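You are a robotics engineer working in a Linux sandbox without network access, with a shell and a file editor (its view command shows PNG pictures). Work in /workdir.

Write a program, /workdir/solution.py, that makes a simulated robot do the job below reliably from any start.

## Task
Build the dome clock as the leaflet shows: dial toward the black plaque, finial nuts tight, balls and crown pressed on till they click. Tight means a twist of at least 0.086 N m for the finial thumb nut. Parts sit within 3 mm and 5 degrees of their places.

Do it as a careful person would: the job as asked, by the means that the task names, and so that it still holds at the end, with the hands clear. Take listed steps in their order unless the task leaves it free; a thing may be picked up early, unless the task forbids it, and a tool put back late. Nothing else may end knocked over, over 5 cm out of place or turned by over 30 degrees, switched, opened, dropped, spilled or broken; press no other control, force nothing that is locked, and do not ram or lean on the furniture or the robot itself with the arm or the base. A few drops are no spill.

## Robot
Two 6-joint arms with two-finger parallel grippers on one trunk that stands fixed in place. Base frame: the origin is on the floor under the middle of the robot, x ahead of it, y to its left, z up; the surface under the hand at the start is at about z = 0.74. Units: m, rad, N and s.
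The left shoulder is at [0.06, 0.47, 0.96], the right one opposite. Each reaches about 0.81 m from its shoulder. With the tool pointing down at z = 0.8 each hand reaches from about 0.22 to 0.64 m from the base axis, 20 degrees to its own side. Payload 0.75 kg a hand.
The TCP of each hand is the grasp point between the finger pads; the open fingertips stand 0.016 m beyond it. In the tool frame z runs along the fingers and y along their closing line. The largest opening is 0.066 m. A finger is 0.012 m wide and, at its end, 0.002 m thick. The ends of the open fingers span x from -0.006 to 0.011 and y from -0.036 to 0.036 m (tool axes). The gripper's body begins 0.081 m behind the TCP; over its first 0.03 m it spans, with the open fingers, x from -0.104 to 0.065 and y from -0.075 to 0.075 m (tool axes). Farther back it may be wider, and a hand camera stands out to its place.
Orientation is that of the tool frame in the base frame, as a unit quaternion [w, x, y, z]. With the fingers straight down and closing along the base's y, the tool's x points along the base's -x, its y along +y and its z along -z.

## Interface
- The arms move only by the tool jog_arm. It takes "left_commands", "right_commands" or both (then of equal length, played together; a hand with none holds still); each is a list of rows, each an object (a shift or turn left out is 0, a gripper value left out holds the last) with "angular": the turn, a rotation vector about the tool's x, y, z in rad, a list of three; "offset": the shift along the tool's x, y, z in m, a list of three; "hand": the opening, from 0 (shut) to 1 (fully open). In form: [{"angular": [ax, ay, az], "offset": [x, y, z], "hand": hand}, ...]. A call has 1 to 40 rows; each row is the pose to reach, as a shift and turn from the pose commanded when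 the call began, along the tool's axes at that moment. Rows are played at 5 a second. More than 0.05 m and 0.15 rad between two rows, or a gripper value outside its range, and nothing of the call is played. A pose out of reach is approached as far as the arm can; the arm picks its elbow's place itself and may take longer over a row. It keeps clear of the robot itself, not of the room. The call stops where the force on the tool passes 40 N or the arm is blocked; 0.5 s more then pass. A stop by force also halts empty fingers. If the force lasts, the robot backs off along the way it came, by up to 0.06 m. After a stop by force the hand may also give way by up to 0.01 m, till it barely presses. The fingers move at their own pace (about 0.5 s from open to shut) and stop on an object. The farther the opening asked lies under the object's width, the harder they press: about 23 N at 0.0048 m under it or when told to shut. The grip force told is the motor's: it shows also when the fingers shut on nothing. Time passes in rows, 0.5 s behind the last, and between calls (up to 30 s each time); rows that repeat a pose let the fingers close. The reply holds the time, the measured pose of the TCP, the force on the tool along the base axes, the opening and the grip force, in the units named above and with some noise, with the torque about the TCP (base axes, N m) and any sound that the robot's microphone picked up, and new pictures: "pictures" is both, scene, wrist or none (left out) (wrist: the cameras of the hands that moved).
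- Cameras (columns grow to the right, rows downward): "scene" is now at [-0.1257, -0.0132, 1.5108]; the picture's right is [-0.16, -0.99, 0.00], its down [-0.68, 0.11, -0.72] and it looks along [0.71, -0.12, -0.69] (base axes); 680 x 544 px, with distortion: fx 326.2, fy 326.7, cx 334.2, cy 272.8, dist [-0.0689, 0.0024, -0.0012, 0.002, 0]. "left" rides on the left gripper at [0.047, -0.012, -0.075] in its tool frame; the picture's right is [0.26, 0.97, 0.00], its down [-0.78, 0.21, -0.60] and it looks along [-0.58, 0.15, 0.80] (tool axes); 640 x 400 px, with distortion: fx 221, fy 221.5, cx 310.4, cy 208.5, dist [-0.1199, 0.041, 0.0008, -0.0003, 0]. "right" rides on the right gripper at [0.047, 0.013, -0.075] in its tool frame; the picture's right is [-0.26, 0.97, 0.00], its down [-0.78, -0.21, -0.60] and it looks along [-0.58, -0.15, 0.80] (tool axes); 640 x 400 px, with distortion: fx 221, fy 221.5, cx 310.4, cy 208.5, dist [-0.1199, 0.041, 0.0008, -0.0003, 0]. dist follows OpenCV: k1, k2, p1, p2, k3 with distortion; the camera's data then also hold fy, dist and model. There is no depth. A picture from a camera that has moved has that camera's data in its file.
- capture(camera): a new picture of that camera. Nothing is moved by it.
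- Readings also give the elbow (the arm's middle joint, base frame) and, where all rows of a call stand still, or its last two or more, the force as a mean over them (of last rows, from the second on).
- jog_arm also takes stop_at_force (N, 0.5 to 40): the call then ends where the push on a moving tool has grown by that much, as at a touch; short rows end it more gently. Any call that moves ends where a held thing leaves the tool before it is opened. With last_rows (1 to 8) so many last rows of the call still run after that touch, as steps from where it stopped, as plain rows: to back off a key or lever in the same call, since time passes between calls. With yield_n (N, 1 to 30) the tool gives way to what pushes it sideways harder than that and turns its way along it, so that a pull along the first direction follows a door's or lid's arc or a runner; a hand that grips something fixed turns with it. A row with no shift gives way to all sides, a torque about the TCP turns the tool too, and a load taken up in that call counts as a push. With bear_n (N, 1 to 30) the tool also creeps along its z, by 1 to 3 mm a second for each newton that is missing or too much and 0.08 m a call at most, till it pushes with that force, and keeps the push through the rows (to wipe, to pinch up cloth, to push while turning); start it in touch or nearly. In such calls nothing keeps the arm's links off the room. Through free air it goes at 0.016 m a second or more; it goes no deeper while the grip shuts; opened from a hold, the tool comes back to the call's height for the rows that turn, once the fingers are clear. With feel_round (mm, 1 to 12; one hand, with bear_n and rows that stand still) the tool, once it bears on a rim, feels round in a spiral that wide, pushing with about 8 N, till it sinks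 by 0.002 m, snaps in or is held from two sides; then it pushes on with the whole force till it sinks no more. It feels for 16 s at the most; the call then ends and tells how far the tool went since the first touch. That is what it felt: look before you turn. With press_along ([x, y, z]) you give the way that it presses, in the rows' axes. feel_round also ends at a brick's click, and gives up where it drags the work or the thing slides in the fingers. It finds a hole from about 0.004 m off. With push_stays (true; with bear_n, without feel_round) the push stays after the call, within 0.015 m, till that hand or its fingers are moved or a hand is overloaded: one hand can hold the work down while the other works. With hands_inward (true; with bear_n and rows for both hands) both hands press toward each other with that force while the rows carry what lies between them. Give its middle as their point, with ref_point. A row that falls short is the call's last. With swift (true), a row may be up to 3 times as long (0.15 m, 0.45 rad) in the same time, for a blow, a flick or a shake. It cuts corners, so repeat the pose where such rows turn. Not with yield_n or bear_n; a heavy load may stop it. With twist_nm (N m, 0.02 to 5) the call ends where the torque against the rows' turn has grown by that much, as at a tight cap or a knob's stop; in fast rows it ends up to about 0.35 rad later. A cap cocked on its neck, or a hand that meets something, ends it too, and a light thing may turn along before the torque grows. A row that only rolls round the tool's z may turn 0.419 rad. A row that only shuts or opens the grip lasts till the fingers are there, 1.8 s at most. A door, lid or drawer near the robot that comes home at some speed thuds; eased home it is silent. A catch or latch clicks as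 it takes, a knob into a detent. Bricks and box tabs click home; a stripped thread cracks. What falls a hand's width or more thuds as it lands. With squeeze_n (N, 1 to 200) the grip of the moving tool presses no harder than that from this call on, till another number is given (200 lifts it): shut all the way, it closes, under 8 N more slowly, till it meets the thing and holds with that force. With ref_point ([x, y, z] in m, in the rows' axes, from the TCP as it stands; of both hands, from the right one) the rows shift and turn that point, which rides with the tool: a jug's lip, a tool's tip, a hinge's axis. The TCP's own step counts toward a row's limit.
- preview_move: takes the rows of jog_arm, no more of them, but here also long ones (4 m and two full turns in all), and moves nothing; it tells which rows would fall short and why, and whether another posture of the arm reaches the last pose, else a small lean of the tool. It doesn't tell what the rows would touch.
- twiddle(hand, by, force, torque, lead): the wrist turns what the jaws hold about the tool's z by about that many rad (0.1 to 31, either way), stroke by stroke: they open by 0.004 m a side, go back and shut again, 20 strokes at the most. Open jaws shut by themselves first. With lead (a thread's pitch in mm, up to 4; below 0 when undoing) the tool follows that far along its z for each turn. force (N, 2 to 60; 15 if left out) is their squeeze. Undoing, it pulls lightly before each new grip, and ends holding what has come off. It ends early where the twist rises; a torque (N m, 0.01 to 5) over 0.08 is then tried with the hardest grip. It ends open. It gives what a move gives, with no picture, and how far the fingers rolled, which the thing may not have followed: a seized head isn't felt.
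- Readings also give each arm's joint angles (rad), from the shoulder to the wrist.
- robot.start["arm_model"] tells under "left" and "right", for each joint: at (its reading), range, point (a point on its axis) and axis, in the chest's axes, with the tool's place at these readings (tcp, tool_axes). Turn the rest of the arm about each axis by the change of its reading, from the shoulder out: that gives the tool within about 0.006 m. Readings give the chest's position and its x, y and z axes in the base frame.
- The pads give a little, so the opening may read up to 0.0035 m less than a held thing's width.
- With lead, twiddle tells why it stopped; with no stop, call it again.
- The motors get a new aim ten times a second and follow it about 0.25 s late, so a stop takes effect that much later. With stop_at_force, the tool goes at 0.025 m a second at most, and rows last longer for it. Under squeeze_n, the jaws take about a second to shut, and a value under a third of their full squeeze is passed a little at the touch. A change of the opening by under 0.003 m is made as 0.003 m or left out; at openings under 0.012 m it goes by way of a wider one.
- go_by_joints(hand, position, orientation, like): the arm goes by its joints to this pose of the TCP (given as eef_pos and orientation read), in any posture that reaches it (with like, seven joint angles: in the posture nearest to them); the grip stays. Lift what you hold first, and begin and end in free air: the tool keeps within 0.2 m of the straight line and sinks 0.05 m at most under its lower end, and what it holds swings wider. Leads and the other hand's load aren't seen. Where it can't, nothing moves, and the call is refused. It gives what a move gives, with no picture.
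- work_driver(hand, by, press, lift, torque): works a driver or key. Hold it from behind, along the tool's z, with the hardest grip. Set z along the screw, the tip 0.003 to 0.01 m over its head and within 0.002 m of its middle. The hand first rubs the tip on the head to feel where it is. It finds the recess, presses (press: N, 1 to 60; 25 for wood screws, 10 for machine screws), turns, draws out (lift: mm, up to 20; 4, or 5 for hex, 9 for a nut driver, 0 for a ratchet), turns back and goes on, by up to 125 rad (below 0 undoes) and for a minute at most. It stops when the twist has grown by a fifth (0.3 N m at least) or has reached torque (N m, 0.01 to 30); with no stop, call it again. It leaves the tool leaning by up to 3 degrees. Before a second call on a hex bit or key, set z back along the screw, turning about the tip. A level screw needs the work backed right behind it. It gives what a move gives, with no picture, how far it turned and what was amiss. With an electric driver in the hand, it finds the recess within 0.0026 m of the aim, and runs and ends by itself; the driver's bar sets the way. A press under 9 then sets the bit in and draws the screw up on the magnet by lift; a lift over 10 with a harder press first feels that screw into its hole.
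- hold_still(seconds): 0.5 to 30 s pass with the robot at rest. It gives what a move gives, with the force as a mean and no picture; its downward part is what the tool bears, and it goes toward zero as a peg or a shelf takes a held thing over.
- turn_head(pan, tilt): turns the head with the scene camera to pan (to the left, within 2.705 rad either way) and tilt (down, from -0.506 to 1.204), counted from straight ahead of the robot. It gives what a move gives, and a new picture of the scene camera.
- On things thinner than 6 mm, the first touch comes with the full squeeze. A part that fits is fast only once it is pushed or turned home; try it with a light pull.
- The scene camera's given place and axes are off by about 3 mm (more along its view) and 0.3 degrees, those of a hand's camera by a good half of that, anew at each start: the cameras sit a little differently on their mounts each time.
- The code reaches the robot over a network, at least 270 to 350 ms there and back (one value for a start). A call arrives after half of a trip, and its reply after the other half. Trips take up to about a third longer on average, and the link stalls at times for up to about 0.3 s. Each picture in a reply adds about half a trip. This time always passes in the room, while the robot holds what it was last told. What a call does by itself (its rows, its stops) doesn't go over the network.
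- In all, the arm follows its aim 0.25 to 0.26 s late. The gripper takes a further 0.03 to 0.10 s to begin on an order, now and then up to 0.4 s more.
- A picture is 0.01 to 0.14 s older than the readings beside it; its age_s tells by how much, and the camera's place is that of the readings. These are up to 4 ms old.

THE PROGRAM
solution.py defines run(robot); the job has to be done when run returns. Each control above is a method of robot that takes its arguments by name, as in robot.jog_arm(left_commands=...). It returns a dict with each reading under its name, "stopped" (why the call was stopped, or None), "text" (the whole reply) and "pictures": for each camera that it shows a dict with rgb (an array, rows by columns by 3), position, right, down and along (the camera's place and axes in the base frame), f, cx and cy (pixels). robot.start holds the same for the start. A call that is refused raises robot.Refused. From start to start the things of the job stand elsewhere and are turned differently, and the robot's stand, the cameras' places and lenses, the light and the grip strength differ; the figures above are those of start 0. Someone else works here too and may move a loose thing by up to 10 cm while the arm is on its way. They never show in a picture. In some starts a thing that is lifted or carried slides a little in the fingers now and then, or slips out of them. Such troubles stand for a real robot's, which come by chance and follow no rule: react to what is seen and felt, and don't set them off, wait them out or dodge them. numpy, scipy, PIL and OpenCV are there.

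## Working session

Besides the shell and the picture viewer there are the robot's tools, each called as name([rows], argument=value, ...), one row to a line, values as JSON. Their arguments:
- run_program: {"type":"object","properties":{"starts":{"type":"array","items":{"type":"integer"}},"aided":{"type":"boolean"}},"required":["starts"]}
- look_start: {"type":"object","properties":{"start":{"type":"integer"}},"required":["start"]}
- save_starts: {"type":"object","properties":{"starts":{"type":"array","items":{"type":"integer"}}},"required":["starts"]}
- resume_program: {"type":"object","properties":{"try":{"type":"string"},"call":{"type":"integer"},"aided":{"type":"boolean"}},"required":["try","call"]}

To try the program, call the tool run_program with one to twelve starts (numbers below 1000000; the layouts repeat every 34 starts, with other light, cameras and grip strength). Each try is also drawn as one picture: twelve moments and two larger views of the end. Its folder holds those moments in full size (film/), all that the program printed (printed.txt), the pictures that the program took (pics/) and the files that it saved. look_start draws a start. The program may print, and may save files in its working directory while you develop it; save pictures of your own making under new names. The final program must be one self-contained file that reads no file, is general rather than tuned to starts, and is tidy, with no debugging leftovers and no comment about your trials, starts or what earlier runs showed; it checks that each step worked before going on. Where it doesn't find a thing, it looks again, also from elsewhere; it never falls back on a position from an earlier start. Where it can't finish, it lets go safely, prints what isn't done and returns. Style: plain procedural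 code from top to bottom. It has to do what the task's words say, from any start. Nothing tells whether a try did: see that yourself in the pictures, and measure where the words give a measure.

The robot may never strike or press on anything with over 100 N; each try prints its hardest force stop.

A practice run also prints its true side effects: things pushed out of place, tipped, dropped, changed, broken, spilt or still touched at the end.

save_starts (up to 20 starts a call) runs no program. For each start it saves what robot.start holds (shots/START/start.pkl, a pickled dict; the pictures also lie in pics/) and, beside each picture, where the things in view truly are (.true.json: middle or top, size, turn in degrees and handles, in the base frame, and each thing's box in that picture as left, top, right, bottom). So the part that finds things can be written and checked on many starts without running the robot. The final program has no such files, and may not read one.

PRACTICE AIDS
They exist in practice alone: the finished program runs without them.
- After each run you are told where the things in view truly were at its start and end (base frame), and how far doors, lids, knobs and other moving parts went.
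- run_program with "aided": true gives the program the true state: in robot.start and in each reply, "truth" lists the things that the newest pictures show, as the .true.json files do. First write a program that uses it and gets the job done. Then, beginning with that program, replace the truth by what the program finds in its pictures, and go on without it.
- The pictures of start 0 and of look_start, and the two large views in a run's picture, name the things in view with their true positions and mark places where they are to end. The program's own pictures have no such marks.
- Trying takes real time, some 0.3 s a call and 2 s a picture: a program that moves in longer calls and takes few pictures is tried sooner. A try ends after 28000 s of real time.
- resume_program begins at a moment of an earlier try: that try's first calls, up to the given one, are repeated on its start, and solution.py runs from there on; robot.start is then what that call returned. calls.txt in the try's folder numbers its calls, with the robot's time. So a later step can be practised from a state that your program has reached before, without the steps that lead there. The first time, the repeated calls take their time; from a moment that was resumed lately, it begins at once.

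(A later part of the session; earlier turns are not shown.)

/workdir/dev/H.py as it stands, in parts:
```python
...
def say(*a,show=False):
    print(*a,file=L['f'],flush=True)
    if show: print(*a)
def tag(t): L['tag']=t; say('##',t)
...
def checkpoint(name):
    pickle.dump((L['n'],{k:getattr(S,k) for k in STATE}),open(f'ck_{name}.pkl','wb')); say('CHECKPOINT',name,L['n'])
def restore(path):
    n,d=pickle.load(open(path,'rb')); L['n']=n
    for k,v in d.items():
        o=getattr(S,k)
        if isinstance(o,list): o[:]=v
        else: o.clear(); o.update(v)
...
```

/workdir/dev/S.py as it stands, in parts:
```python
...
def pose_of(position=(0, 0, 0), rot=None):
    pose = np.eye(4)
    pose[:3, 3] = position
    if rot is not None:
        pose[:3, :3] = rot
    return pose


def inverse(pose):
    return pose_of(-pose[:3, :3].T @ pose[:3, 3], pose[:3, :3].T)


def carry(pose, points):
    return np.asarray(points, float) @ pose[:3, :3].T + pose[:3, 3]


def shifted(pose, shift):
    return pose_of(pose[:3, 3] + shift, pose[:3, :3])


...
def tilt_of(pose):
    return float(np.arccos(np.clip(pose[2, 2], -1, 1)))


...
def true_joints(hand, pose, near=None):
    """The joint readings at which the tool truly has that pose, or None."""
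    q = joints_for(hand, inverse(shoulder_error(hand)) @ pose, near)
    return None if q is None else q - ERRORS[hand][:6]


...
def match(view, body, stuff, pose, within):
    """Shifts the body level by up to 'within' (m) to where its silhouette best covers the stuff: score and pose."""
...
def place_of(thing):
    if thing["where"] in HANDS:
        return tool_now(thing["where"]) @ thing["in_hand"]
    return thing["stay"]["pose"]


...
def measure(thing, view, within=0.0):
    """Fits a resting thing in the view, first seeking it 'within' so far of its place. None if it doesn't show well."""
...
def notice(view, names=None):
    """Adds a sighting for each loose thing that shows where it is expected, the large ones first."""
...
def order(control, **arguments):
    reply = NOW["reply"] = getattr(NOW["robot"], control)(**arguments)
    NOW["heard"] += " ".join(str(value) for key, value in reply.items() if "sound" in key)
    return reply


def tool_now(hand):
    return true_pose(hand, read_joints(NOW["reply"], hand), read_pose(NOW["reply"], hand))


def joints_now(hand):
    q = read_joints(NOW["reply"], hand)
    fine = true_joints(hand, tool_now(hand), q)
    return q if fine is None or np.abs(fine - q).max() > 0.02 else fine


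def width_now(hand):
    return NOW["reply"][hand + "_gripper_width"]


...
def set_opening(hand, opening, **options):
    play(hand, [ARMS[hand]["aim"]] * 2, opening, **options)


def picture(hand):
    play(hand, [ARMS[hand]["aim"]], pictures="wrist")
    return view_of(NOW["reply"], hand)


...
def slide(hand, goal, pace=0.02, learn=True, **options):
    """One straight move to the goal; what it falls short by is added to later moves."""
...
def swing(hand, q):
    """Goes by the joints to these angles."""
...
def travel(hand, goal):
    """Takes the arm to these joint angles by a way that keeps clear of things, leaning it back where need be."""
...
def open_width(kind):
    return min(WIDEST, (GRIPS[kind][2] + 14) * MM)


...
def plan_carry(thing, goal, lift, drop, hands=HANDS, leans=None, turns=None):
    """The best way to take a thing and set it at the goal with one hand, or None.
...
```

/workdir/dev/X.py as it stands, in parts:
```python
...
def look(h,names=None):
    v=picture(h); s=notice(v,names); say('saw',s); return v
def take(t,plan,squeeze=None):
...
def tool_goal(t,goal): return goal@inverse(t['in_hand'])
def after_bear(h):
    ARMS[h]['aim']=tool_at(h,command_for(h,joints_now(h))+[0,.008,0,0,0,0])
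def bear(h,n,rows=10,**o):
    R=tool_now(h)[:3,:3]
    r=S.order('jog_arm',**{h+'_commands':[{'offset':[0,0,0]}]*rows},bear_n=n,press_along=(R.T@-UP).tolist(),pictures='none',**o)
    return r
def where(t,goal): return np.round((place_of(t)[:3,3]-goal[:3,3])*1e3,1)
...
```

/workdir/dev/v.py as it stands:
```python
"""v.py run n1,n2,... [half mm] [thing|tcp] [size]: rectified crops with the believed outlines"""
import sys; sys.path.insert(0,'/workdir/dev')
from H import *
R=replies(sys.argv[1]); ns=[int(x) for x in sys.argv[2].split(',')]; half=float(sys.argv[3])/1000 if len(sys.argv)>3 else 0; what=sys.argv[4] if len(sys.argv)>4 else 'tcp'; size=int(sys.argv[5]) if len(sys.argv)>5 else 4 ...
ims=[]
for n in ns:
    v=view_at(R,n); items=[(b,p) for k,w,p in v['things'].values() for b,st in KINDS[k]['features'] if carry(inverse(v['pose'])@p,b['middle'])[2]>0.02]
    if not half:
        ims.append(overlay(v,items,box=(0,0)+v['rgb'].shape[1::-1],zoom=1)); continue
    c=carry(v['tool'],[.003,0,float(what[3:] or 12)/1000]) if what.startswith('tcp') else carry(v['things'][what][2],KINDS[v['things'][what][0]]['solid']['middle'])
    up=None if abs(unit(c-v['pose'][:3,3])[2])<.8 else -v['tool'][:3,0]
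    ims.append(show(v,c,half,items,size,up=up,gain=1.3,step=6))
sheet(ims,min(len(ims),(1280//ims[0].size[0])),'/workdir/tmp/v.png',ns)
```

View /workdir/tmp/v.png

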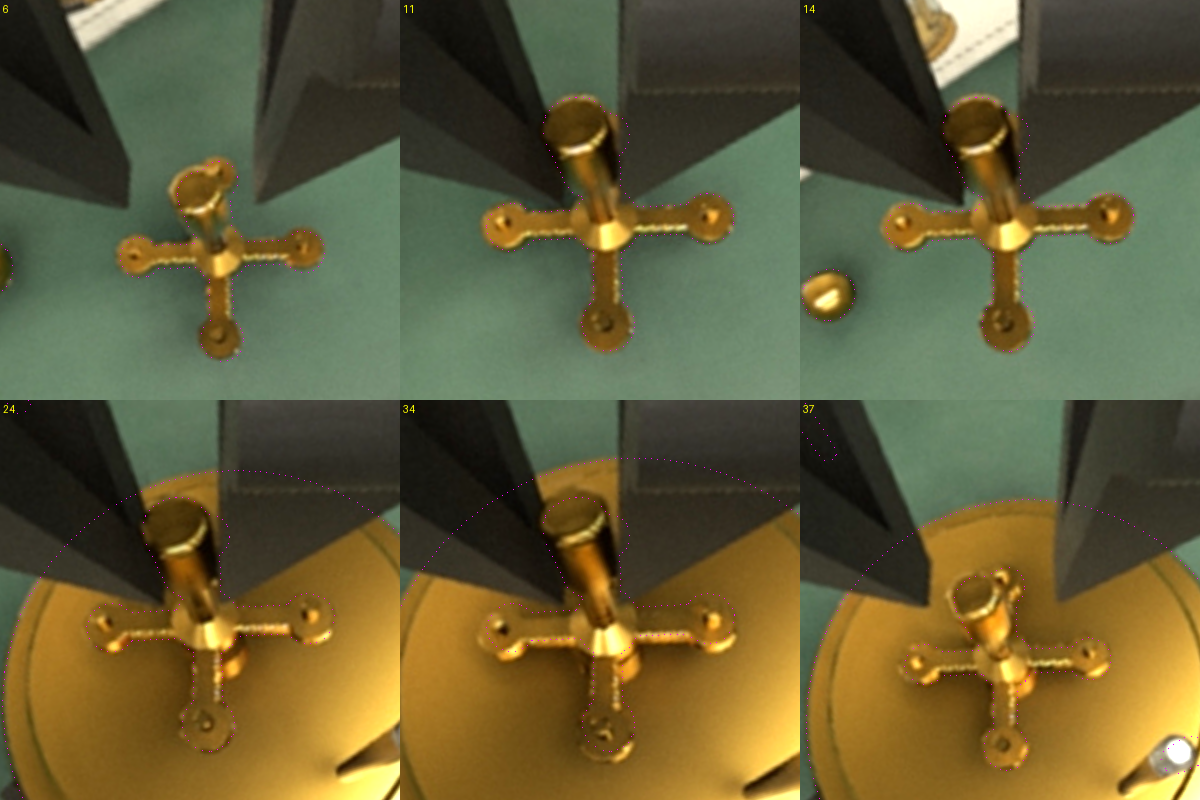

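```bash
cd /workdir
cat >> dev/X.py <<'EOF'
def carry_to(t,plan,parent,heights,looks=(0,)):
    h=plan['hand']; tag('carry '+t['name']); rel=inverse(place_of(parent))@plan['goal']
    g=lambda dz,off=(0,0): tool_goal(t,shifted(place_of(parent)@rel,np.array([off[0],off[1],dz])))
    ARMS[h]['point']=t['in_hand'][:3,3]
    travel(h,true_joints(h,g(heights[0]),plan['set']['path'][-1]))
    for i,dz in enumerate(heights):
        if i: slide(h,g(dz))
        if i in looks: look(h)
    return g,(lambda: say('   at',where(t,place_of(parent)@rel),'tilt %.1f'%(tilt_of(place_of(t))/DEG),'heard',S.NOW['heard'])),rel
def leave(t,pose,rise=.06):
    h=t['where']; set_opening(h,open_width(t['kind'])-.005); put(t['name'],t['kind'],pose,np.array([.001,.001,.001,.002,.002,.01]),'built')
    T=tool_now(h); slide(h,shifted(T,.012*UP),pace=.006); slide(h,shifted(T,.03*UP)); picture(h); slide(h,shifted(T,rise*UP)); picture(h)
EOF
cat > solution.py <<'EOF'
import sys; sys.path.insert(0,'/workdir/dev')
from X import *
@guarded
def run(robot):
    restore('/workdir/dev/state12.pkl')
    b=THINGS['base']; t=THINGS['pendulum']
    plan=plan_carry(t,place_of(b)@pose_of([0,0,.0275]),.07,.06,['left']); h=plan['hand']
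    take(t,plan); g,at,rel=carry_to(t,plan,b,[.07,.04,.022,.016,.012],(0,1))
    for dz in (.008,.004,0,-.002): slide(h,g(dz),learn=False); at()
    leave(t,place_of(b)@rel); checkpoint('pend')
    for k,(off,lean,mode) in enumerate([(0,0,'plain'),(.0015,0,'feel'),(.0028,0,'feel'),(0,30,'plain')]):
        t=THINGS['ball%d'%k]; a=(45+90*k)*DEG
        plan=plan_carry(t,place_of(b)@pose_of([.025*np.cos(a),.025*np.sin(a),.0448]),.07,.07,['left'],leans=[lean] if lean else [0,15,-15])
        take(t,plan); g,at,rel=carry_to(t,plan,b,[.08,.045,.025,.016],(0,1)); o=off*place_of(b)[:2,:2]@[np.cos(a),np.sin(a)]
        for dz in (.012,.009): slide(h,g(dz,o)); at()
        picture(h)
        if mode=='plain':
            for dz in (.007,.005,.003,.001,-.001,-.003,-.006,-.009,-.012): slide(h,g(dz),learn=False); at()
        else:
            bear(h,10,feel_round=4); at(); picture(h); bear(h,20); at(); after_bear(h)
        picture(h); leave(t,place_of(b)@rel,.07); checkpoint('ball%d'%k)
EOF
```

```text
(no output)
```

run_program(starts=[12])

```text
start 12: the program ran to its end; ended at 126 s after 86 calls; force stops 0; side effects: none; picture: runs/013_start12/film.png
truly, at the start (base frame, m): clock base middle [0.392, 0.031, 0.796], turned 172.0 degrees; pendulum middle [0.521, 0.209, 0.772], turned 101.0 degrees; clock pillar middle [0.387, 0.372, 0.783], turned -98.0 degrees; clock pillar middle [0.38, 0.317, 0.783], turned -98.0 degrees; clock platform middle [0.44, 0.33, 0.766], turned -98.0 degrees; clock movement middle [0.478, -0.171, 0.776], turned 145.0 degrees; glass dome middle [0.633, -0.269, 0.851], turned -78.0 degrees; pendulum ball middle [0.43, 0.474, 0.749], turned 40.0 degrees; pendulum ball middle [0.258, 0.04, 0.749], turned -6.0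 degrees; pendulum ball middle [0.346, 0.463, 0.749], turned 121.0 degrees; pendulum ball middle [0.566, 0.276, 0.749], turned -46.0 degrees; finial thumb nut middle [0.537, -0.074, 0.748], turned 97.0 degrees; finial thumb nut middle [0.493, -0.102, 0.748], turned 136.0 degrees; clock crown middle [0.237, -0.023, 0.748], turned 57.0 degrees; clock parts board middle [0.376, 0.288, 0.751], turned -98.0 degrees; crown block middle [0.31, -0.24, 0.749], turned -90.0 degrees
truly, at the end (base frame, m): clock base middle [0.388, 0.031, 0.796], turned 167.0 degrees; pendulum middle [0.387, 0.03, 0.8], turned 85.0 degrees; clock pillar middle [0.387, 0.372, 0.783], turned -98.0 degrees; clock pillar middle [0.38, 0.317, 0.783], turned -98.0 degrees; clock platform middle [0.44, 0.33, 0.766], turned -98.0 degrees; clock movement middle [0.478, -0.171, 0.776], turned 145.0 degrees; glass dome middle [0.633, -0.269, 0.851], turned -78.0 degrees; pendulum ball middle [0.426, 0.476, 0.749], turned 42.0 degrees; pendulum ball middle [0.267, 0.044, 0.75], turned -55.0 degrees; pendulum ball middle [0.346, 0.463, 0.749], turned 121.0 degrees; pendulum ball middle [0.566, 0.276, 0.749], turned -46.0 degrees; finial thumb nut middle [0.537, -0.074, 0.748], turned 97.0 degrees; finial thumb nut middle [0.493, -0.102, 0.748], turned 136.0 degrees; clock crown middle [0.237, -0.023, 0.748], turned 57.0 degrees; clock parts board middle [0.376, 0.288, 0.751], turned -98.0 degrees; crown block middle [0.31, -0.24, 0.749], turned -90.0 degrees
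Traceback (most recent call last):
  File "/workdir/dev/H.py", line 51, in run
    try: f(robot)
         ~^^^^^^^
  File "solution.py", line 14, in run
    take(t,plan); g,at,rel=carry_to(t,plan,b,[.08,.045,.025,.016],(0,1)); o=off*place_of(b)[:2,:2]@[np.cos(a),np.sin(a)]
                           ~~~~~~~~^^^^^^^^^^^^^^^^^^^^^^^^^^^^^^^^^^^^^
  File "/workdir/dev/X.py", line 41, in carry_to
    travel(h,true_joints(h,g(heights[0]),plan['set']['path'][-1]))
    ~~~~~~^^^^^^^^^^^^^^^^^^^^^^^^^^^^^^^^^^^^^^^^^^^^^^^^^^^^^^^^
  File "/workdir/dev/S.py", line 1008, in travel
    raise RuntimeError("the %s arm was stopped on its way" % hand)
RuntimeError: the left arm was stopped on its way
```

```bash
cd /workdir && cat > dev/lg.py <<'EOF'
"""lg.py run [from] [to]: compact log"""
import sys,re,glob
a=int(sys.argv[2]) if len(sys.argv)>2 else 0; b=int(sys.argv[3]) if len(sys.argv)>3 else 99999; n=0; out=[]
for l in open(glob.glob(f'/workdir/runs/{sys.argv[1]}*/log.txt')[0]):
    m=re.match(r' *(\d+) +[\d.]+ (\w+) ',l)
    if m: n=int(m.group(1))
    if not a<=n<=b: continue
    l=re.sub(r", 'press_along': \[[^]]*\]","",l.rstrip()); l=re.sub(r' T\[[^]]*\]','',l) if 'T' not in sys.argv[4:] else l; l=l.replace("{'pictures': 'wrist'}",'pic').replace('jog_ar','j'); l=re.sub(r' +',' ',l)
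    if l.startswith(' at') and out: out[-1]+=' |'+l.replace('heard','')
    else: out.append(l)
print('\n'.join(x[:260] for x in out))
EOF
python3 dev/lg.py 013 | grep -v -e "^saw" -e " pic" -e go_by | awk '/## take/{s=1} /## carry/{s=0} (!s||/plan|miss|grip/)' | grep -e "|" -e "##" -e plan -e miss -e grip -e Err -e sound -e click
```

```text
plan left cost 0.88 lean 0 room 0.012 0.012
miss [0.83 0.3 0.65]
grip point [2.71 0.88 4.65]
## carry pendulum
 23 33.2 j2 L [393.7 27.3 836.3] F[-0.1, -1.4, 0.5] w10.7 g33.1 | at [ 0.2 -0.2 8.4] tilt 0.1 
 24 34.5 j2 L [393.7 27. 832.7] F[0.1, -1.6, 1.4] w10.7 g32.6 | at [ 0.2 -0.4 4.8] tilt 0.1 
 25 35.8 j2 L [393.9 27. 828.6] F[-0.5, -0.8, 1.3] w10.7 g32.8 | at [ 0.2 -0.4 0.7] tilt 0.1 
 26 37.0 j2 L [394.3 27. 827.3] F[-0.6, -1.6, 2.8] w10.7 g33.1 | at [ 0.6 -0.5 -0.6] tilt 0.1 
plan left cost 1.47 lean 15 room 0.012 0.004912831666744248
miss [2.03 0.08 0.12]
grip point [ 2.35 -0.53 9.63]
## carry ball0
 53 77.9 j2 L [374.8 15.6 815.1] F[-0.2, -1.8, 3.2] w0.0 g26.0 | at [-1.6 -0.8 12.4] tilt 0.1 
 54 79.2 j2 L [374.8 14.7 813.8] F[-1.0, -1.5, 3.0] w0.0 g25.6 | at [-1.6 -1.9 11.1] tilt 0.3 
 56 81.7 j2 L [373.4 15.1 811.7] F[-1.9, -1.7, 5.8] w0.0 g25.8 | at [-3.1 -1.4 9.1] tilt 0.4 
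 57 82.9 j2 L [373.6 13.9 810.6] F[-3.6, 0.8, 6.7] w0.0 g25.7 | at [-2.9 -2.7 8. ] tilt 0.5 
 58 84.2 j2 L [372.3 14. 808.6] F[-0.7, -2.8, 7.8] w0.0 g26.0 | at [-4.2 -2.6 6. ] tilt 0.4 
 59 85.5 j2 L [371.8 13.9 808. ] F[-5.6, 2.5, 6.3] w0.0 g26.1 | at [-4.7 -2.7 5.4] tilt 0.5 
 60 86.7 j2 L [372.3 12.7 807.5] F[-4.4, 1.1, 7.7] w0.0 g25.8 | at [-4.2 -3.9 4.9] tilt 0.7 
 61 88.0 j2 L [371.7 11.7 806.5] F[-0.6, -4.2, 13.0] w0.0 g25.4 | at [-4.7 -5.1 3.9] tilt 1.1 
 62 89.3 j2 L [371.9 11. 806.6] F[-4.2, 1.1, 11.6] w0.0 g26.5 | at [-4.6 -5.7 4. ] tilt 0.8 
 63 90.5 j2 L [368.4 9.7 800.3] F[-3.4, -2.3, 11.4] w0.0 g25.9 | at [-8.1 -7. -2.3] tilt 0.9 
 64 91.8 j2 L [368.6 8.9 799.9] F[-7.5, 4.5, 11.5] w0.0 g25.9 | at [-8. -7.7 -2.7] tilt 0.9 
plan left cost 1.55 lean 15 room 0.008711217721002503 0.004990397286818344
miss [ 0.34 -0.25 0.31]
grip point [ 2.82 -0.4 9.55]
## carry ball1
 take(t,plan); g,at,rel=carry_to(t,plan,b,[.08,.045,.025,.016],(0,1)); o=off*place_of(b)[:2,:2]@[np.cos(a),np.sin(a)]
 travel(h,true_joints(h,g(heights[0]),plan['set']['path'][-1]))
 raise RuntimeError("the %s arm was stopped on its way" % hand)
RuntimeError: the left arm was stopped on its way
```

```bash
cd /workdir && python3 dev/lg.py 013 33 48; python3 dev/lg.py 013 76 86;  python3 dev/v.py 013 37,42,45,74,79,82 35 tcp12
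```

```text
 33 48.9 j2 L [395.8 26.1 888.4] F[-0.8, 2.1, -2.0] w34.6 g0.0
 34 51.1 go_by_0 L [435.6 473.3 826.5] F[4.5, 0.1, -0.9] w34.6 g0.0
 35 52.2 j1 L [435.3 473.3 826.5] F[3.7, -0.4, -1.3] w34.6 g0.1 pic
saw ['pillar0', 'ball0', 'ball2']
 36 54.0 j3 L [435.1 472.7 787.5] F[-0.4, 0.6, 0.9] w34.6 g0.1
 37 55.1 j1 L [434.9 472.6 787.3] F[0.6, 0.7, 1.7] w34.6 g0.1 pic
saw ['ball0']
 38 56.7 j2 L [435.3 473.1 768.9] F[0.0, 0.3, 1.0] w34.6 g0.0
 39 58.0 j2 L [434.9 472.7 760.9] F[0.7, 0.1, 0.8] w34.6 g0.0
 40 59.2 j2 L [433.4 472.6 757.3] F[-4.7, 0.3, 3.8] w34.6 g0.0
miss [2.03 0.08 0.12]
 41 60.7 j2 L [434.4 473.6 757.2] F[-1.7, 1.0, 4.9] w19.5 g33.3
grip point [ 2.35 -0.53 9.63]
 42 61.8 j1 L [434.4 473.6 757.2] F[-1.8, 1.2, 3.9] w19.5 g33.0 pic
 43 63.6 j4 L [432.8 472.7 776. ] F[3.0, 0.2, -1.7] w0.0 g25.9
 44 64.8 j4 L [432.4 472.7 776.2] F[-0.4, -1.0, -0.5] w0.0 g26.0 stopped in row 1 (left hand): the held thing left the tool; the commanded pose is now the measured one ['stopped in row 1 (left hand): the held thing left the tool; the commanded pose is now the 
 45 65.8 j1 L [432.4 472.7 776.2] F[-0.7, -0.8, 0.3] w0.0 g26.1 pic
## carry ball0
 46 68.1 go_by_0 L [495.9 237.1 892.9] F[-4.3, 2.3, -0.6] w0.0 g25.8
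 47 69.7 go_by_0 L [371.9 14.1 881.7] F[-5.2, 5.9, -0.2] w0.0 g25.6
 48 70.8 j1 L [372.4 13.8 881.9] F[-5.3, 5.8, 0.0] w0.0 g26.1 pic
saw ['board', 'base', 'nut1', 'ball1']
 76 111.3 j3 L [256.7 47.1 788.3] F[1.4, -1.4, 0.9] w35.1 g0.0
 77 112.4 j1 L [256.1 47.5 786.7] F[0.4, 0.1, 1.8] w35.1 g0.0 pic
saw ['crown', 'ball1']
 78 114.0 j2 L [256.2 46.4 769.2] F[-1.7, 2.4, 1.2] w35.1 g0.1
 79 115.3 j2 L [257.4 45.6 761.2] F[-2.0, 3.5, 1.2] w35.1 g0.2
 80 116.6 j2 L [257. 46.1 757. ] F[-1.3, 3.1, 1.6] w35.1 g0.1
miss [ 0.34 -0.25 0.31]
 81 118.0 j2 L [257.1 45. 756.9] F[-1.3, 2.0, 1.1] w19.2 g32.9
grip point [ 2.82 -0.4 9.55]
 82 119.1 j1 L [257.2 45. 756.9] F[-0.6, 1.4, 0.6] w19.2 g32.8 pic
 83 120.9 j4 L [257.4 47.6 773.4] F[1.1, -0.7, -2.5] w19.2 g33.1
 84 122.6 j4 L [257.4 42.9 831. ] F[0.8, -0.1, -3.0] w19.2 g33.0
 85 123.7 j1 L [257.4 42.6 831.4] F[0.2, 0.0, -2.5] w19.2 g32.8 pic
## carry ball1
 86 125.7 go_by_0 L [257.5 42.8 831.7] F[0.2, 1.0, 0.2] w0.0 g26.3 stopped (left hand): the held thing left the tool; the commanded pose is now the measured one ['stopped (left hand): the held thing left the tool; the commanded pose is now the measured one']
Traceback (most recent call last):
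 File "/workdir/dev/H.py", line 51, in run
 try: f(robot)
 ~^^^^^^^
 File "solution.py", line 14, in run
 take(t,plan); g,at,rel=carry_to(t,plan,b,[.08,.045,.025,.016],(0,1)); o=off*place_of(b)[:2,:2]@[np.cos(a),np.sin(a)]
 ~~~~~~~~^^^^^^^^^^^^^^^^^^^^^^^^^^^^^^^^^^^^^
 File "/workdir/dev/X.py", line 41, in carry_to
 travel(h,true_joints(h,g(heights[0]),plan['set']['path'][-1]))
 ~~~~~~^^^^^^^^^^^^^^^^^^^^^^^^^^^^^^^^^^^^^^^^^^^^^^^^^^^^^^^^
 File "/workdir/dev/S.py", line 1008, in travel
 raise RuntimeError("the %s arm was stopped on its way" % hand)
RuntimeError: the left arm was stopped on its way

real time 78Traceback (most recent call last):
  File "/workdir/dev/v.py", line 7, in <module>
    v=view_at(R,n); items=[(b,p) for k,w,p in v['things'].values() for b,st in KINDS[k]['features'] if carry(inverse(v['pose'])@p,b['middle'])[2]>0.02]
  File "/workdir/dev/H.py", line 59, in view_at
    r=R[n]; cam=cam or list(r['pictures'])[0]; p=r['pictures'][cam]
                       ~~~~~~~~~~~~~~~~~~~^^^
IndexError: list index out of range
```

```bash
cd /workdir && python3 dev/v.py 013 37,42,45,77,82,85 25 tcp12
```

```text
(no output)
```

View /workdir/tmp/v.png

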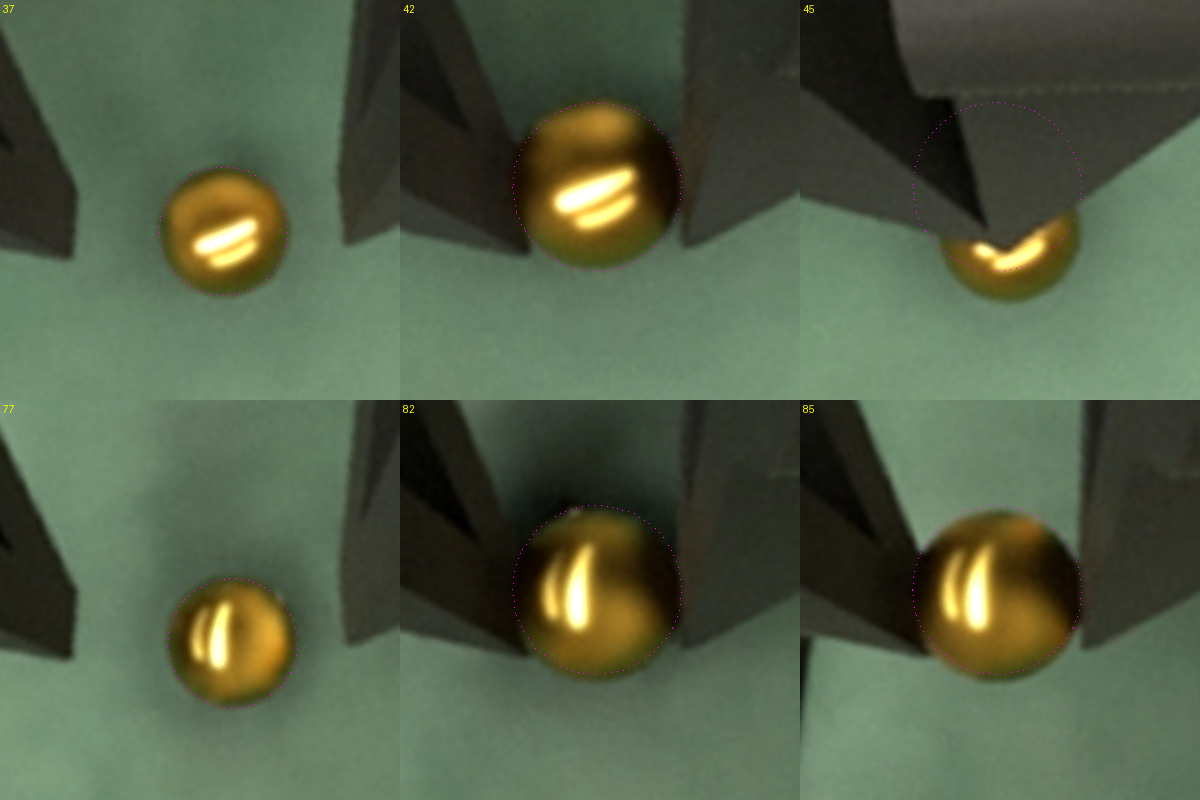

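```bash
cd /workdir && cat >> dev/X.py <<'EOF'
def in_hand_fit(t,v,spread=(.002,.0007,.002,.002,.002,.002)):
    R=np.kron(np.eye(2),v['tool'][:3,:3]); f=fit(v,KINDS[t['kind']]['features'],v['tool']@t['in_hand'],R@np.diag(np.square(spread))@R.T,(6,4,3,2,2))
    ih=inverse(v['tool'])@f['pose']; return ih,f
EOF
cat > solution.py <<'EOF'
import sys; sys.path.insert(0,'/workdir/dev')
from X import *
@guarded
def run(robot):
    restore('/workdir/dev/state12.pkl'); h='left'
    for name,lean,dx,squeeze in [('ball0',0,0,200),('ball0',0,0,10),('ball2',0,2,200),('ball2',0,-2,200),('ball3',30,0,200),('ball3',30,0,10),('ball0',15,0,200),('ball2',15,0,15)]:
        t=THINGS[name]; P=place_of(t); plan=plan_carry(t,P,.05,.05,[h],leans=[lean]); tag(f'{name} lean {lean} dx {dx} squeeze {squeeze}')
        if not plan: continue
        set_opening(h,.035); travel(h,plan['take']['path'][-1]); v=picture(h); f=measure(t,v,.02)
        if not f: continue
        t=put(name,'ball',pose_of(f['pose'][:3,3]*[1,1,0]+TABLE*UP),np.array([.002,.002,.0001,.001,.001,.01])); notice(v)
        G=shifted(plan['take']['tool'],place_of(t)[:3,3]-P[:3,3]+.0007*UP)@pose_of([-dx*MM,0,0]); ARMS[h]['point']=np.array([.0035,0,.008])
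        for dz in (.025,.012,.004,0): slide(h,shifted(G,dz*UP))
        set_opening(h,0,squeeze_n=squeeze); t.update(where=h,in_hand=inverse(tool_now(h))@place_of(t))
        for i in range(7):
            if i==1: slide(h,shifted(G,.012*UP),pace=.005)
            v=picture(h); ih,f=in_hand_fit(t,v); say('   at',np.round(carry(ih,[0,0,.0085])*1e3,1),'share %.2f'%f['share'])
            if width_now(h)<.01: break
            S.order('hold_still',seconds=1)
        else: slide(h,shifted(G,.001*UP),pace=.005)
        set_opening(h,.035); t['where']='loose'; slide(h,shifted(G,.05*UP))
EOF
```

```text
(no output)
```

run_program(starts=[12])

```text
start 12: the program ran to its end; ended at 323 s after 212 calls; force stops 0; side effects: none; picture: runs/014_start12/film.png
truly, at the start (base frame, m): clock base middle [0.392, 0.031, 0.796], turned 172.0 degrees; pendulum middle [0.521, 0.209, 0.772], turned 101.0 degrees; clock pillar middle [0.387, 0.372, 0.783], turned -98.0 degrees; clock pillar middle [0.38, 0.317, 0.783], turned -98.0 degrees; clock platform middle [0.44, 0.33, 0.766], turned -98.0 degrees; clock movement middle [0.478, -0.171, 0.776], turned 145.0 degrees; glass dome middle [0.633, -0.269, 0.851], turned -78.0 degrees; pendulum ball middle [0.43, 0.474, 0.749], turned 40.0 degrees; pendulum ball middle [0.258, 0.04, 0.749], turned -6.0 degrees; pendulum ball middle [0.346, 0.463, 0.749], turned 121.0 degrees; pendulum ball middle [0.566, 0.276, 0.749], turned -46.0 degrees; finial thumb nut middle [0.537, -0.074, 0.748], turned 97.0 degrees; finial thumb nut middle [0.493, -0.102, 0.748], turned 136.0 degrees; clock crown middle [0.237, -0.023, 0.748], turned 57.0 degrees; clock parts board middle [0.376, 0.288, 0.751], turned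 -98.0 degrees; crown block middle [0.31, -0.24, 0.749], turned -90.0 degrees
truly, at the end (base frame, m): clock base middle [0.392, 0.031, 0.796], turned 172.0 degrees; pendulum middle [0.521, 0.209, 0.772], turned 101.0 degrees; clock pillar middle [0.387, 0.372, 0.783], turned -98.0 degrees; clock pillar middle [0.38, 0.317, 0.783], turned -98.0 degrees; clock platform middle [0.44, 0.33, 0.766], turned -98.0 degrees; clock movement middle [0.478, -0.171, 0.776], turned 145.0 degrees; glass dome middle [0.633, -0.269, 0.851], turned -78.0 degrees; pendulum ball middle [0.43, 0.475, 0.749], turned 40.0 degrees; pendulum ball middle [0.258, 0.04, 0.749], turned -6.0 degrees; pendulum ball middle [0.345, 0.465, 0.749], turned 119.0 degrees; pendulum ball middle [0.564, 0.279, 0.749], turned -46.0 degrees; finial thumb nut middle [0.537, -0.074, 0.748], turned 97.0 degrees; finial thumb nut middle [0.493, -0.102, 0.748], turned 136.0 degrees; clock crown middle [0.237, -0.023, 0.748], turned 57.0 degrees; clock parts board middle [0.376, 0.288, 0.751], turned -98.0 degrees; crown block middle [0.31, -0.24, 0.749], turned -90.0 degrees
```

```bash
cd /workdir && python3 dev/lg.py 014 | grep -e "|" -e "##" -e Err -e stopped | sed -e 's/L \[[^]]*\] F\[[^]]*\]//' | cut -c1-110
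```

```text
## ball0 lean 0 dx 0 squeeze 200
 10 14.8 j1  w19.5 g33.3 pic | at [3.3 0.4 9.3] share 0.86
 13 19.6 j1  w19.5 g32.6 pic | at [3.2 0.3 9.5] share 0.91
 15 22.7 j1  w19.5 g32.9 pic | at [3.2 0.3 9.7] share 0.85
 17 25.9 j1  w19.5 g32.8 pic | at [3.2 0.3 9.6] share 0.93
 19 29.0 j1  w19.5 g32.7 pic | at [3.2 0.3 9.5] share 0.95
 21 32.1 j1  w19.5 g33.0 pic | at [3.3 0.3 9.2] share 0.90
 23 35.2 j1  w19.5 g33.0 pic | at [3.2 0.3 9.5] share 0.96
## ball0 lean 0 dx 0 squeeze 10
 36 54.5 j1  w19.8 g9.4 pic | at [ 3.4 0.3 10. ] share 0.79
 39 59.3 j1  w19.8 g9.6 pic | at [3.8 0.3 8.8] share 0.90
 41 62.4 j1  w19.8 g9.6 pic | at [3.7 0.3 9. ] share 0.95
 43 65.5 j1  w19.8 g9.3 pic | at [3.8 0.2 8.6] share 0.92
 45 68.6 j1  w19.8 g8.3 pic | at [3.7 0.2 8.9] share 0.95
 47 71.7 j1  w19.8 g9.1 pic | at [3.8 0.2 8.7] share 0.90
 49 74.8 j1  w19.8 g9.4 pic | at [3.7 0.3 9. ] share 0.94
## ball2 lean 0 dx 2 squeeze 200
 62 93.7 j1  w19.5 g32.9 pic | at [3.6 0.3 9. ] share 0.74
 65 98.4 j1  w19.5 g32.6 pic | at [3.8 0.2 8.3] share 0.91
 67 101.5 j1  w19.5 g33.4 pic | at [3.8 0.2 8.5] share 0.87
 69 104.7 j1  w19.5 g33.0 pic | at [3.8 0.2 8.3] share 0.88
 71 107.8 j1  w19.5 g33.1 pic | at [3.9 0.2 8.1] share 0.81
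 73 110.8 j1  w19.5 g32.8 pic | at [3.9 0.2 8. ] share 0.85
 75 113.9 j1  w19.5 g33.0 pic | at [4. 0.2 7.9] share 0.80
## ball2 lean 0 dx -2 squeeze 200
 88 132.4 j1  w19.5 g32.7 pic | at [ 2.5 0.3 10.3] share 0.81
 91 137.2 j1  w19.5 g32.9 pic | at [ 2.5 0.3 10.3] share 0.84
 93 140.3 j1  w19.5 g33.1 pic | at [2.6 0.3 9.9] share 0.79
 95 143.4 j1  w19.5 g32.8 pic | at [2.7 0.3 9.8] share 0.88
 97 146.5 j1  w19.5 g32.7 pic | at [ 2.5 0.3 10.1] share 0.83
 99 149.6 j1  w19.5 g32.7 pic | at [2.6 0.2 9.8] share 0.87
 101 152.7 j1  w19.5 g33.1 pic | at [ 2.5 0.3 10.3] share 0.87
## ball3 lean 30 dx 0 squeeze 200
 116 174.8 j1  w19.2 g33.3 pic | at [ 6.8 0.2 13.5] share 0.96
 119 179.4 j1  w19.2 g32.9 pic | at [ 6.9 0.2 13.3] share 0.94
 121 182.5 j1  w19.2 g33.3 pic | at [ 7. 0.3 13.3] share 0.97
 123 185.6 j1  w19.2 g33.3 pic | at [ 6.9 0.3 13.5] share 0.95
 125 188.7 j1  w19.2 g33.0 pic | at [ 7. 0.2 13.2] share 0.93
 127 191.8 j1  w19.2 g33.4 pic | at [ 6.9 0.3 13.4] share 0.95
 129 194.9 j1  w19.2 g32.8 pic | at [ 6.8 0.2 13.5] share 0.98
## ball3 lean 30 dx 0 squeeze 10
 142 214.6 j1  w19.8 g10.2 pic | at [ 3.7 0.2 13. ] share 0.95
 145 219.4 j1  w19.8 g9.9 pic | at [ 3.7 0.3 12.9] share 0.97
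 147 222.5 j1  w19.8 g9.7 pic | at [ 3.7 0.3 12.8] share 0.99
 149 225.6 j1  w19.8 g9.2 pic | at [ 3.8 0.3 12.8] share 0.97
 151 228.7 j1  w19.8 g9.7 pic | at [ 3.8 0.3 12.8] share 0.97
 153 231.8 j1  w19.8 g9.8 pic | at [ 3.8 0.3 12.8] share 0.97
 155 234.9 j1  w19.8 g10.2 pic | at [ 3.8 0.3 12.7] share 0.97
## ball0 lean 15 dx 0 squeeze 200
 169 256.4 j1  w19.5 g32.7 pic | at [ 3.3 -0.1 9.7] share 0.96
 172 261.1 j1  w19.5 g34.0 pic | at [ 3.4 -0. 9.8] share 0.97
 174 264.2 j1  w19.5 g33.4 pic | at [ 3.4 -0.1 9.9] share 0.93
 176 267.3 j1  w19.5 g33.0 pic | at [ 3.4 -0.1 9.8] share 0.93
 178 270.4 j1  w19.5 g33.0 pic | at [ 3.4 -0.1 9.7] share 0.97
 180 273.5 j1  w19.5 g34.0 pic | at [ 3.4 -0.1 9.9] share 0.96
 182 276.6 j1  w19.5 g32.8 pic | at [ 3.4 -0.1 9.8] share 0.99
## ball2 lean 15 dx 0 squeeze 15
 195 296.1 j1  w19.8 g12.4 pic | at [ 3.2 0.3 11.6] share 0.95
 198 300.9 j1  w19.8 g12.5 pic | at [ 3.6 0.2 11.4] share 0.97
 200 304.0 j1  w19.8 g12.5 pic | at [ 3.5 0.2 11.5] share 0.97
 202 307.1 j1  w19.8 g12.3 pic | at [ 3.6 0.2 11.3] share 1.00
 204 310.2 j1  w19.8 g12.0 pic | at [ 3.6 0.2 11.2] share 0.96
 206 313.3 j1  w19.8 g12.4 pic | at [ 3.6 0.2 11.2] share 0.97
 208 316.4 j1  w19.8 g12.8 pic | at [ 3.6 0.2 11.3] share 1.00
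```

```bash
cd /workdir && cat > solution.py <<'EOF'
import sys; sys.path.insert(0,'/workdir/dev')
from X import *
@guarded
def run(robot):
    restore('/workdir/dev/state12.pkl'); h='left'
    for name,lean,dx,squeeze in [('ball0',0,0,200),('ball2',0,0,200),('ball3',0,0,15),('ball1',0,0,15),('ball0',15,0,200),('ball2',15,0,15),('ball3',15,0,200),('ball1',15,0,200)]:
        t=THINGS[name]; P=place_of(t); plan=plan_carry(t,P,.07,.07,[h],leans=[lean]); tag(f'{name} lean {lean} dx {dx} squeeze {squeeze}')
        if not plan: continue
        set_opening(h,.035); travel(h,plan['take']['path'][-1]); v=picture(h); f=measure(t,v,.04)
        if not f: continue
        t=put(name,'ball',pose_of(f['pose'][:3,3]*[1,1,0]+TABLE*UP),np.array([.002,.002,.0001,.001,.001,.01])); notice(v)
        G=shifted(plan['take']['tool'],place_of(t)[:3,3]-P[:3,3]+.0007*UP)@pose_of([-dx*MM,0,0]); ARMS[h]['point']=np.array([.0035,0,.008])
        for dz in (.025,.012,.004,0): slide(h,shifted(G,dz*UP))
        set_opening(h,0,squeeze_n=squeeze); t.update(where=h,in_hand=inverse(tool_now(h))@place_of(t))
        for i,d in enumerate([None,(0,0,.02),(0,0,.07),(-.04,-.02,.07),(0,0,.07),(0,0,.02)]):
            if d and i in(3,4): swing(h,true_joints(h,shifted(G,np.array(d)),joints_now(h)))
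            elif d: slide(h,shifted(G,np.array(d)))
            v=picture(h); ih,f=in_hand_fit(t,v); say('   at',np.round(carry(ih,[0,0,.0085])*1e3,1),'share %.2f'%f['share']); t['in_hand']=ih
            if width_now(h)<.01: break
        else: slide(h,shifted(G,.001*UP),pace=.005)
        set_opening(h,.035); t['where']='loose'; slide(h,shifted(G,.07*UP))
EOF
```

```text
(no output)
```

run_program(starts=[12])

```text
start 12: the program ran to its end; ended at 263 s after 181 calls; force stops 0; side effects: none; picture: runs/015_start12/film.png
truly, at the start (base frame, m): clock base middle [0.392, 0.031, 0.796], turned 172.0 degrees; pendulum middle [0.521, 0.209, 0.772], turned 101.0 degrees; clock pillar middle [0.387, 0.372, 0.783], turned -98.0 degrees; clock pillar middle [0.38, 0.317, 0.783], turned -98.0 degrees; clock platform middle [0.44, 0.33, 0.766], turned -98.0 degrees; clock movement middle [0.478, -0.171, 0.776], turned 145.0 degrees; glass dome middle [0.633, -0.269, 0.851], turned -78.0 degrees; pendulum ball middle [0.43, 0.474, 0.749], turned 40.0 degrees; pendulum ball middle [0.258, 0.04, 0.749], turned -6.0 degrees; pendulum ball middle [0.346, 0.463, 0.749], turned 121.0 degrees; pendulum ball middle [0.566, 0.276, 0.749], turned -46.0 degrees; finial thumb nut middle [0.537, -0.074, 0.748], turned 97.0 degrees; finial thumb nut middle [0.493, -0.102, 0.748], turned 136.0 degrees; clock crown middle [0.237, -0.023, 0.748], turned 57.0 degrees; clock parts board middle [0.376, 0.288, 0.751], turned -98.0 degrees; crown block middle [0.31, -0.24, 0.749], turned -90.0 degrees
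truly, at the end (base frame, m): clock base middle [0.392, 0.031, 0.796], turned 172.0 degrees; pendulum middle [0.521, 0.209, 0.772], turned 101.0 degrees; clock pillar middle [0.387, 0.372, 0.783], turned -98.0 degrees; clock pillar middle [0.38, 0.317, 0.783], turned -98.0 degrees; clock platform middle [0.44, 0.33, 0.766], turned -98.0 degrees; clock movement middle [0.478, -0.171, 0.776], turned 145.0 degrees; glass dome middle [0.633, -0.269, 0.851], turned -78.0 degrees; pendulum ball middle [0.255, 0.045, 0.749], turned -5.0 degrees; pendulum ball middle [0.335, 0.461, 0.749], turned 117.0 degrees; pendulum ball middle [0.562, 0.279, 0.749], turned -46.0 degrees; finial thumb nut middle [0.537, -0.074, 0.748], turned 97.0 degrees; finial thumb nut middle [0.493, -0.102, 0.748], turned 136.0 degrees; clock crown middle [0.237, -0.023, 0.748], turned 57.0 degrees; clock parts board middle [0.376, 0.288, 0.751], turned -98.0 degrees; crown block middle [0.31, -0.24, 0.749], turned -90.0 degrees
```

```bash
cd /workdir && python3 dev/lg.py 015 | grep -e "|" -e "##" -e Err -e stopped | sed -e 's/L \[[^]]*\] F\[[^]]*\]//' | cut -c1-110
```

```text
## ball0 lean 0 dx 0 squeeze 200
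 10 15.0 j1  w19.5 g33.2 pic | at [3.4 0.3 9.4] share 0.82
 12 17.5 j1  w19.5 g33.3 pic | at [3.6 0.2 9. ] share 0.91
 14 20.4 j1  w19.5 g32.7 pic | at [3.6 0.1 9. ] share 0.92
 16 22.9 j1  w19.5 g32.5 pic | at [3.7 0.1 8.9] share 0.95
 18 25.4 j1  w19.5 g32.8 pic | at [3.8 0.1 8.7] share 0.92
 20 28.4 j1  w19.5 g32.8 pic | at [3.8 0.1 8.6] share 0.92
## ball2 lean 0 dx 0 squeeze 200
 32 46.0 j1  w19.5 g33.6 pic | at [ 4.4 0.3 10. ] share 0.76
 34 48.5 j1  w19.5 g33.1 pic | at [4.4 0.2 9.5] share 0.80
 36 51.4 j1  w19.5 g32.7 pic | at [4.4 0.1 9.8] share 0.86
 38 53.9 j1  w19.5 g33.1 pic | at [4.5 0.1 9.4] share 0.91
 40 56.4 j1  w19.5 g32.9 pic | at [4.5 0.2 9.5] share 0.93
 42 59.3 j1  w19.5 g33.3 pic | at [4.6 0.1 9.3] share 0.83
## ball3 lean 0 dx 0 squeeze 15
 55 79.6 j1  w20.0 g12.3 pic | at [2.4 0.2 9.6] share 0.85
 57 82.3 j1  w20.0 g12.7 pic | at [2.3 0.4 9.8] share 0.96
 59 85.3 j1  w20.0 g12.7 pic | at [2.6 0.4 8.7] share 0.90
 61 87.8 j1  w20.0 g12.6 pic | at [2.4 0.4 9.6] share 0.96
 63 90.4 j1  w20.0 g12.4 pic | at [2.8 0.3 8.3] share 0.91
 65 93.3 j1  w20.0 g13.0 pic | at [2.4 0.4 9.6] share 0.94
## ball1 lean 0 dx 0 squeeze 15
 79 115.2 j1  w19.8 g12.8 pic | at [ 6.1 0.1 10.7] share 0.78
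 81 117.7 j1  w19.8 g12.8 pic | at [ 6.4 0.2 10.1] share 0.83
 83 120.6 j1  w19.8 g12.6 pic | at [ 6.3 0.2 10.4] share 0.95
 85 123.0 j1  w19.8 g12.6 pic | at [ 6.4 0.3 10.1] share 0.80
 87 125.5 j1  w19.8 g12.6 pic | at [ 6.4 0.2 10.1] share 0.90
 89 128.4 j1  w19.8 g12.8 pic | at [ 6.4 0.2 10. ] share 0.93
## ball0 lean 15 dx 0 squeeze 200
 103 150.1 j1  w19.5 g32.8 pic | at [3.5 0.1 9. ] share 0.94
 105 152.9 j1  w19.5 g33.1 pic | at [3.7 0.2 8.9] share 0.89
 107 155.8 j1  w19.5 g33.2 pic | at [3.6 0.2 9.5] share 0.99
 109 158.3 j1  w19.5 g32.9 pic | at [3.5 0.2 9.6] share 0.95
 111 160.8 j1  w19.5 g33.1 pic | at [3.5 0.2 9.5] share 0.99
 113 163.7 j1  w19.5 g32.4 pic | at [3.6 0.2 9. ] share 0.88
## ball2 lean 15 dx 0 squeeze 15
 125 181.7 j1  w19.8 g12.6 pic | at [3.9 0.2 9.8] share 1.00
 127 184.4 j1  w19.8 g13.0 pic | at [4.2 0.2 9.5] share 0.91
 129 187.4 j1  w19.8 g12.8 pic | at [4.2 0.2 9.7] share 0.96
 131 189.8 j1  w19.8 g12.4 pic | at [4.1 0.2 9.8] share 0.97
 132 191.7 go_by_0  w7.8 g0.0 stopped (left hand): the held thing left the tool; the commanded pose is now the
 133 192.7 j1  w0.0 g15.3 pic | at [4.1 0.2 9.8] share 0.00
## ball3 lean 15 dx 0 squeeze 200
 144 209.0 j1  w19.5 g32.6 pic | at [ 5.6 0.6 13.8] share 0.91
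 146 211.5 j1  w19.5 g33.0 pic | at [ 5.4 0.6 14.2] share 0.92
 148 214.4 j1  w19.5 g33.2 pic | at [ 5.8 0.4 12.5] share 0.98
 150 216.9 j1  w19.5 g33.0 pic | at [ 5.6 0.5 13.6] share 0.96
 152 219.4 j1  w19.5 g33.0 pic | at [ 6. 0.3 12.1] share 0.95
 154 222.3 j1  w19.5 g33.2 pic | at [ 5.7 0.5 13.5] share 0.92
## ball1 lean 15 dx 0 squeeze 200
 168 244.4 j1  w19.8 g33.4 pic | at [ 4.5 0.3 10.6] share 0.97
 170 247.1 j1  w19.8 g32.4 pic | at [ 5. 0.3 10.2] share 0.88
 172 250.1 j1  w19.8 g33.1 pic | at [5.2 0.2 9.7] share 0.94
 174 252.5 j1  w19.8 g33.0 pic | at [5.3 0.2 9.6] share 0.95
 176 255.0 j1  w19.8 g33.4 pic | at [5.4 0.2 9.3] share 0.84
 178 257.9 j1  w19.8 g33.2 pic | at [5.3 0.1 9.5] share 0.90
```

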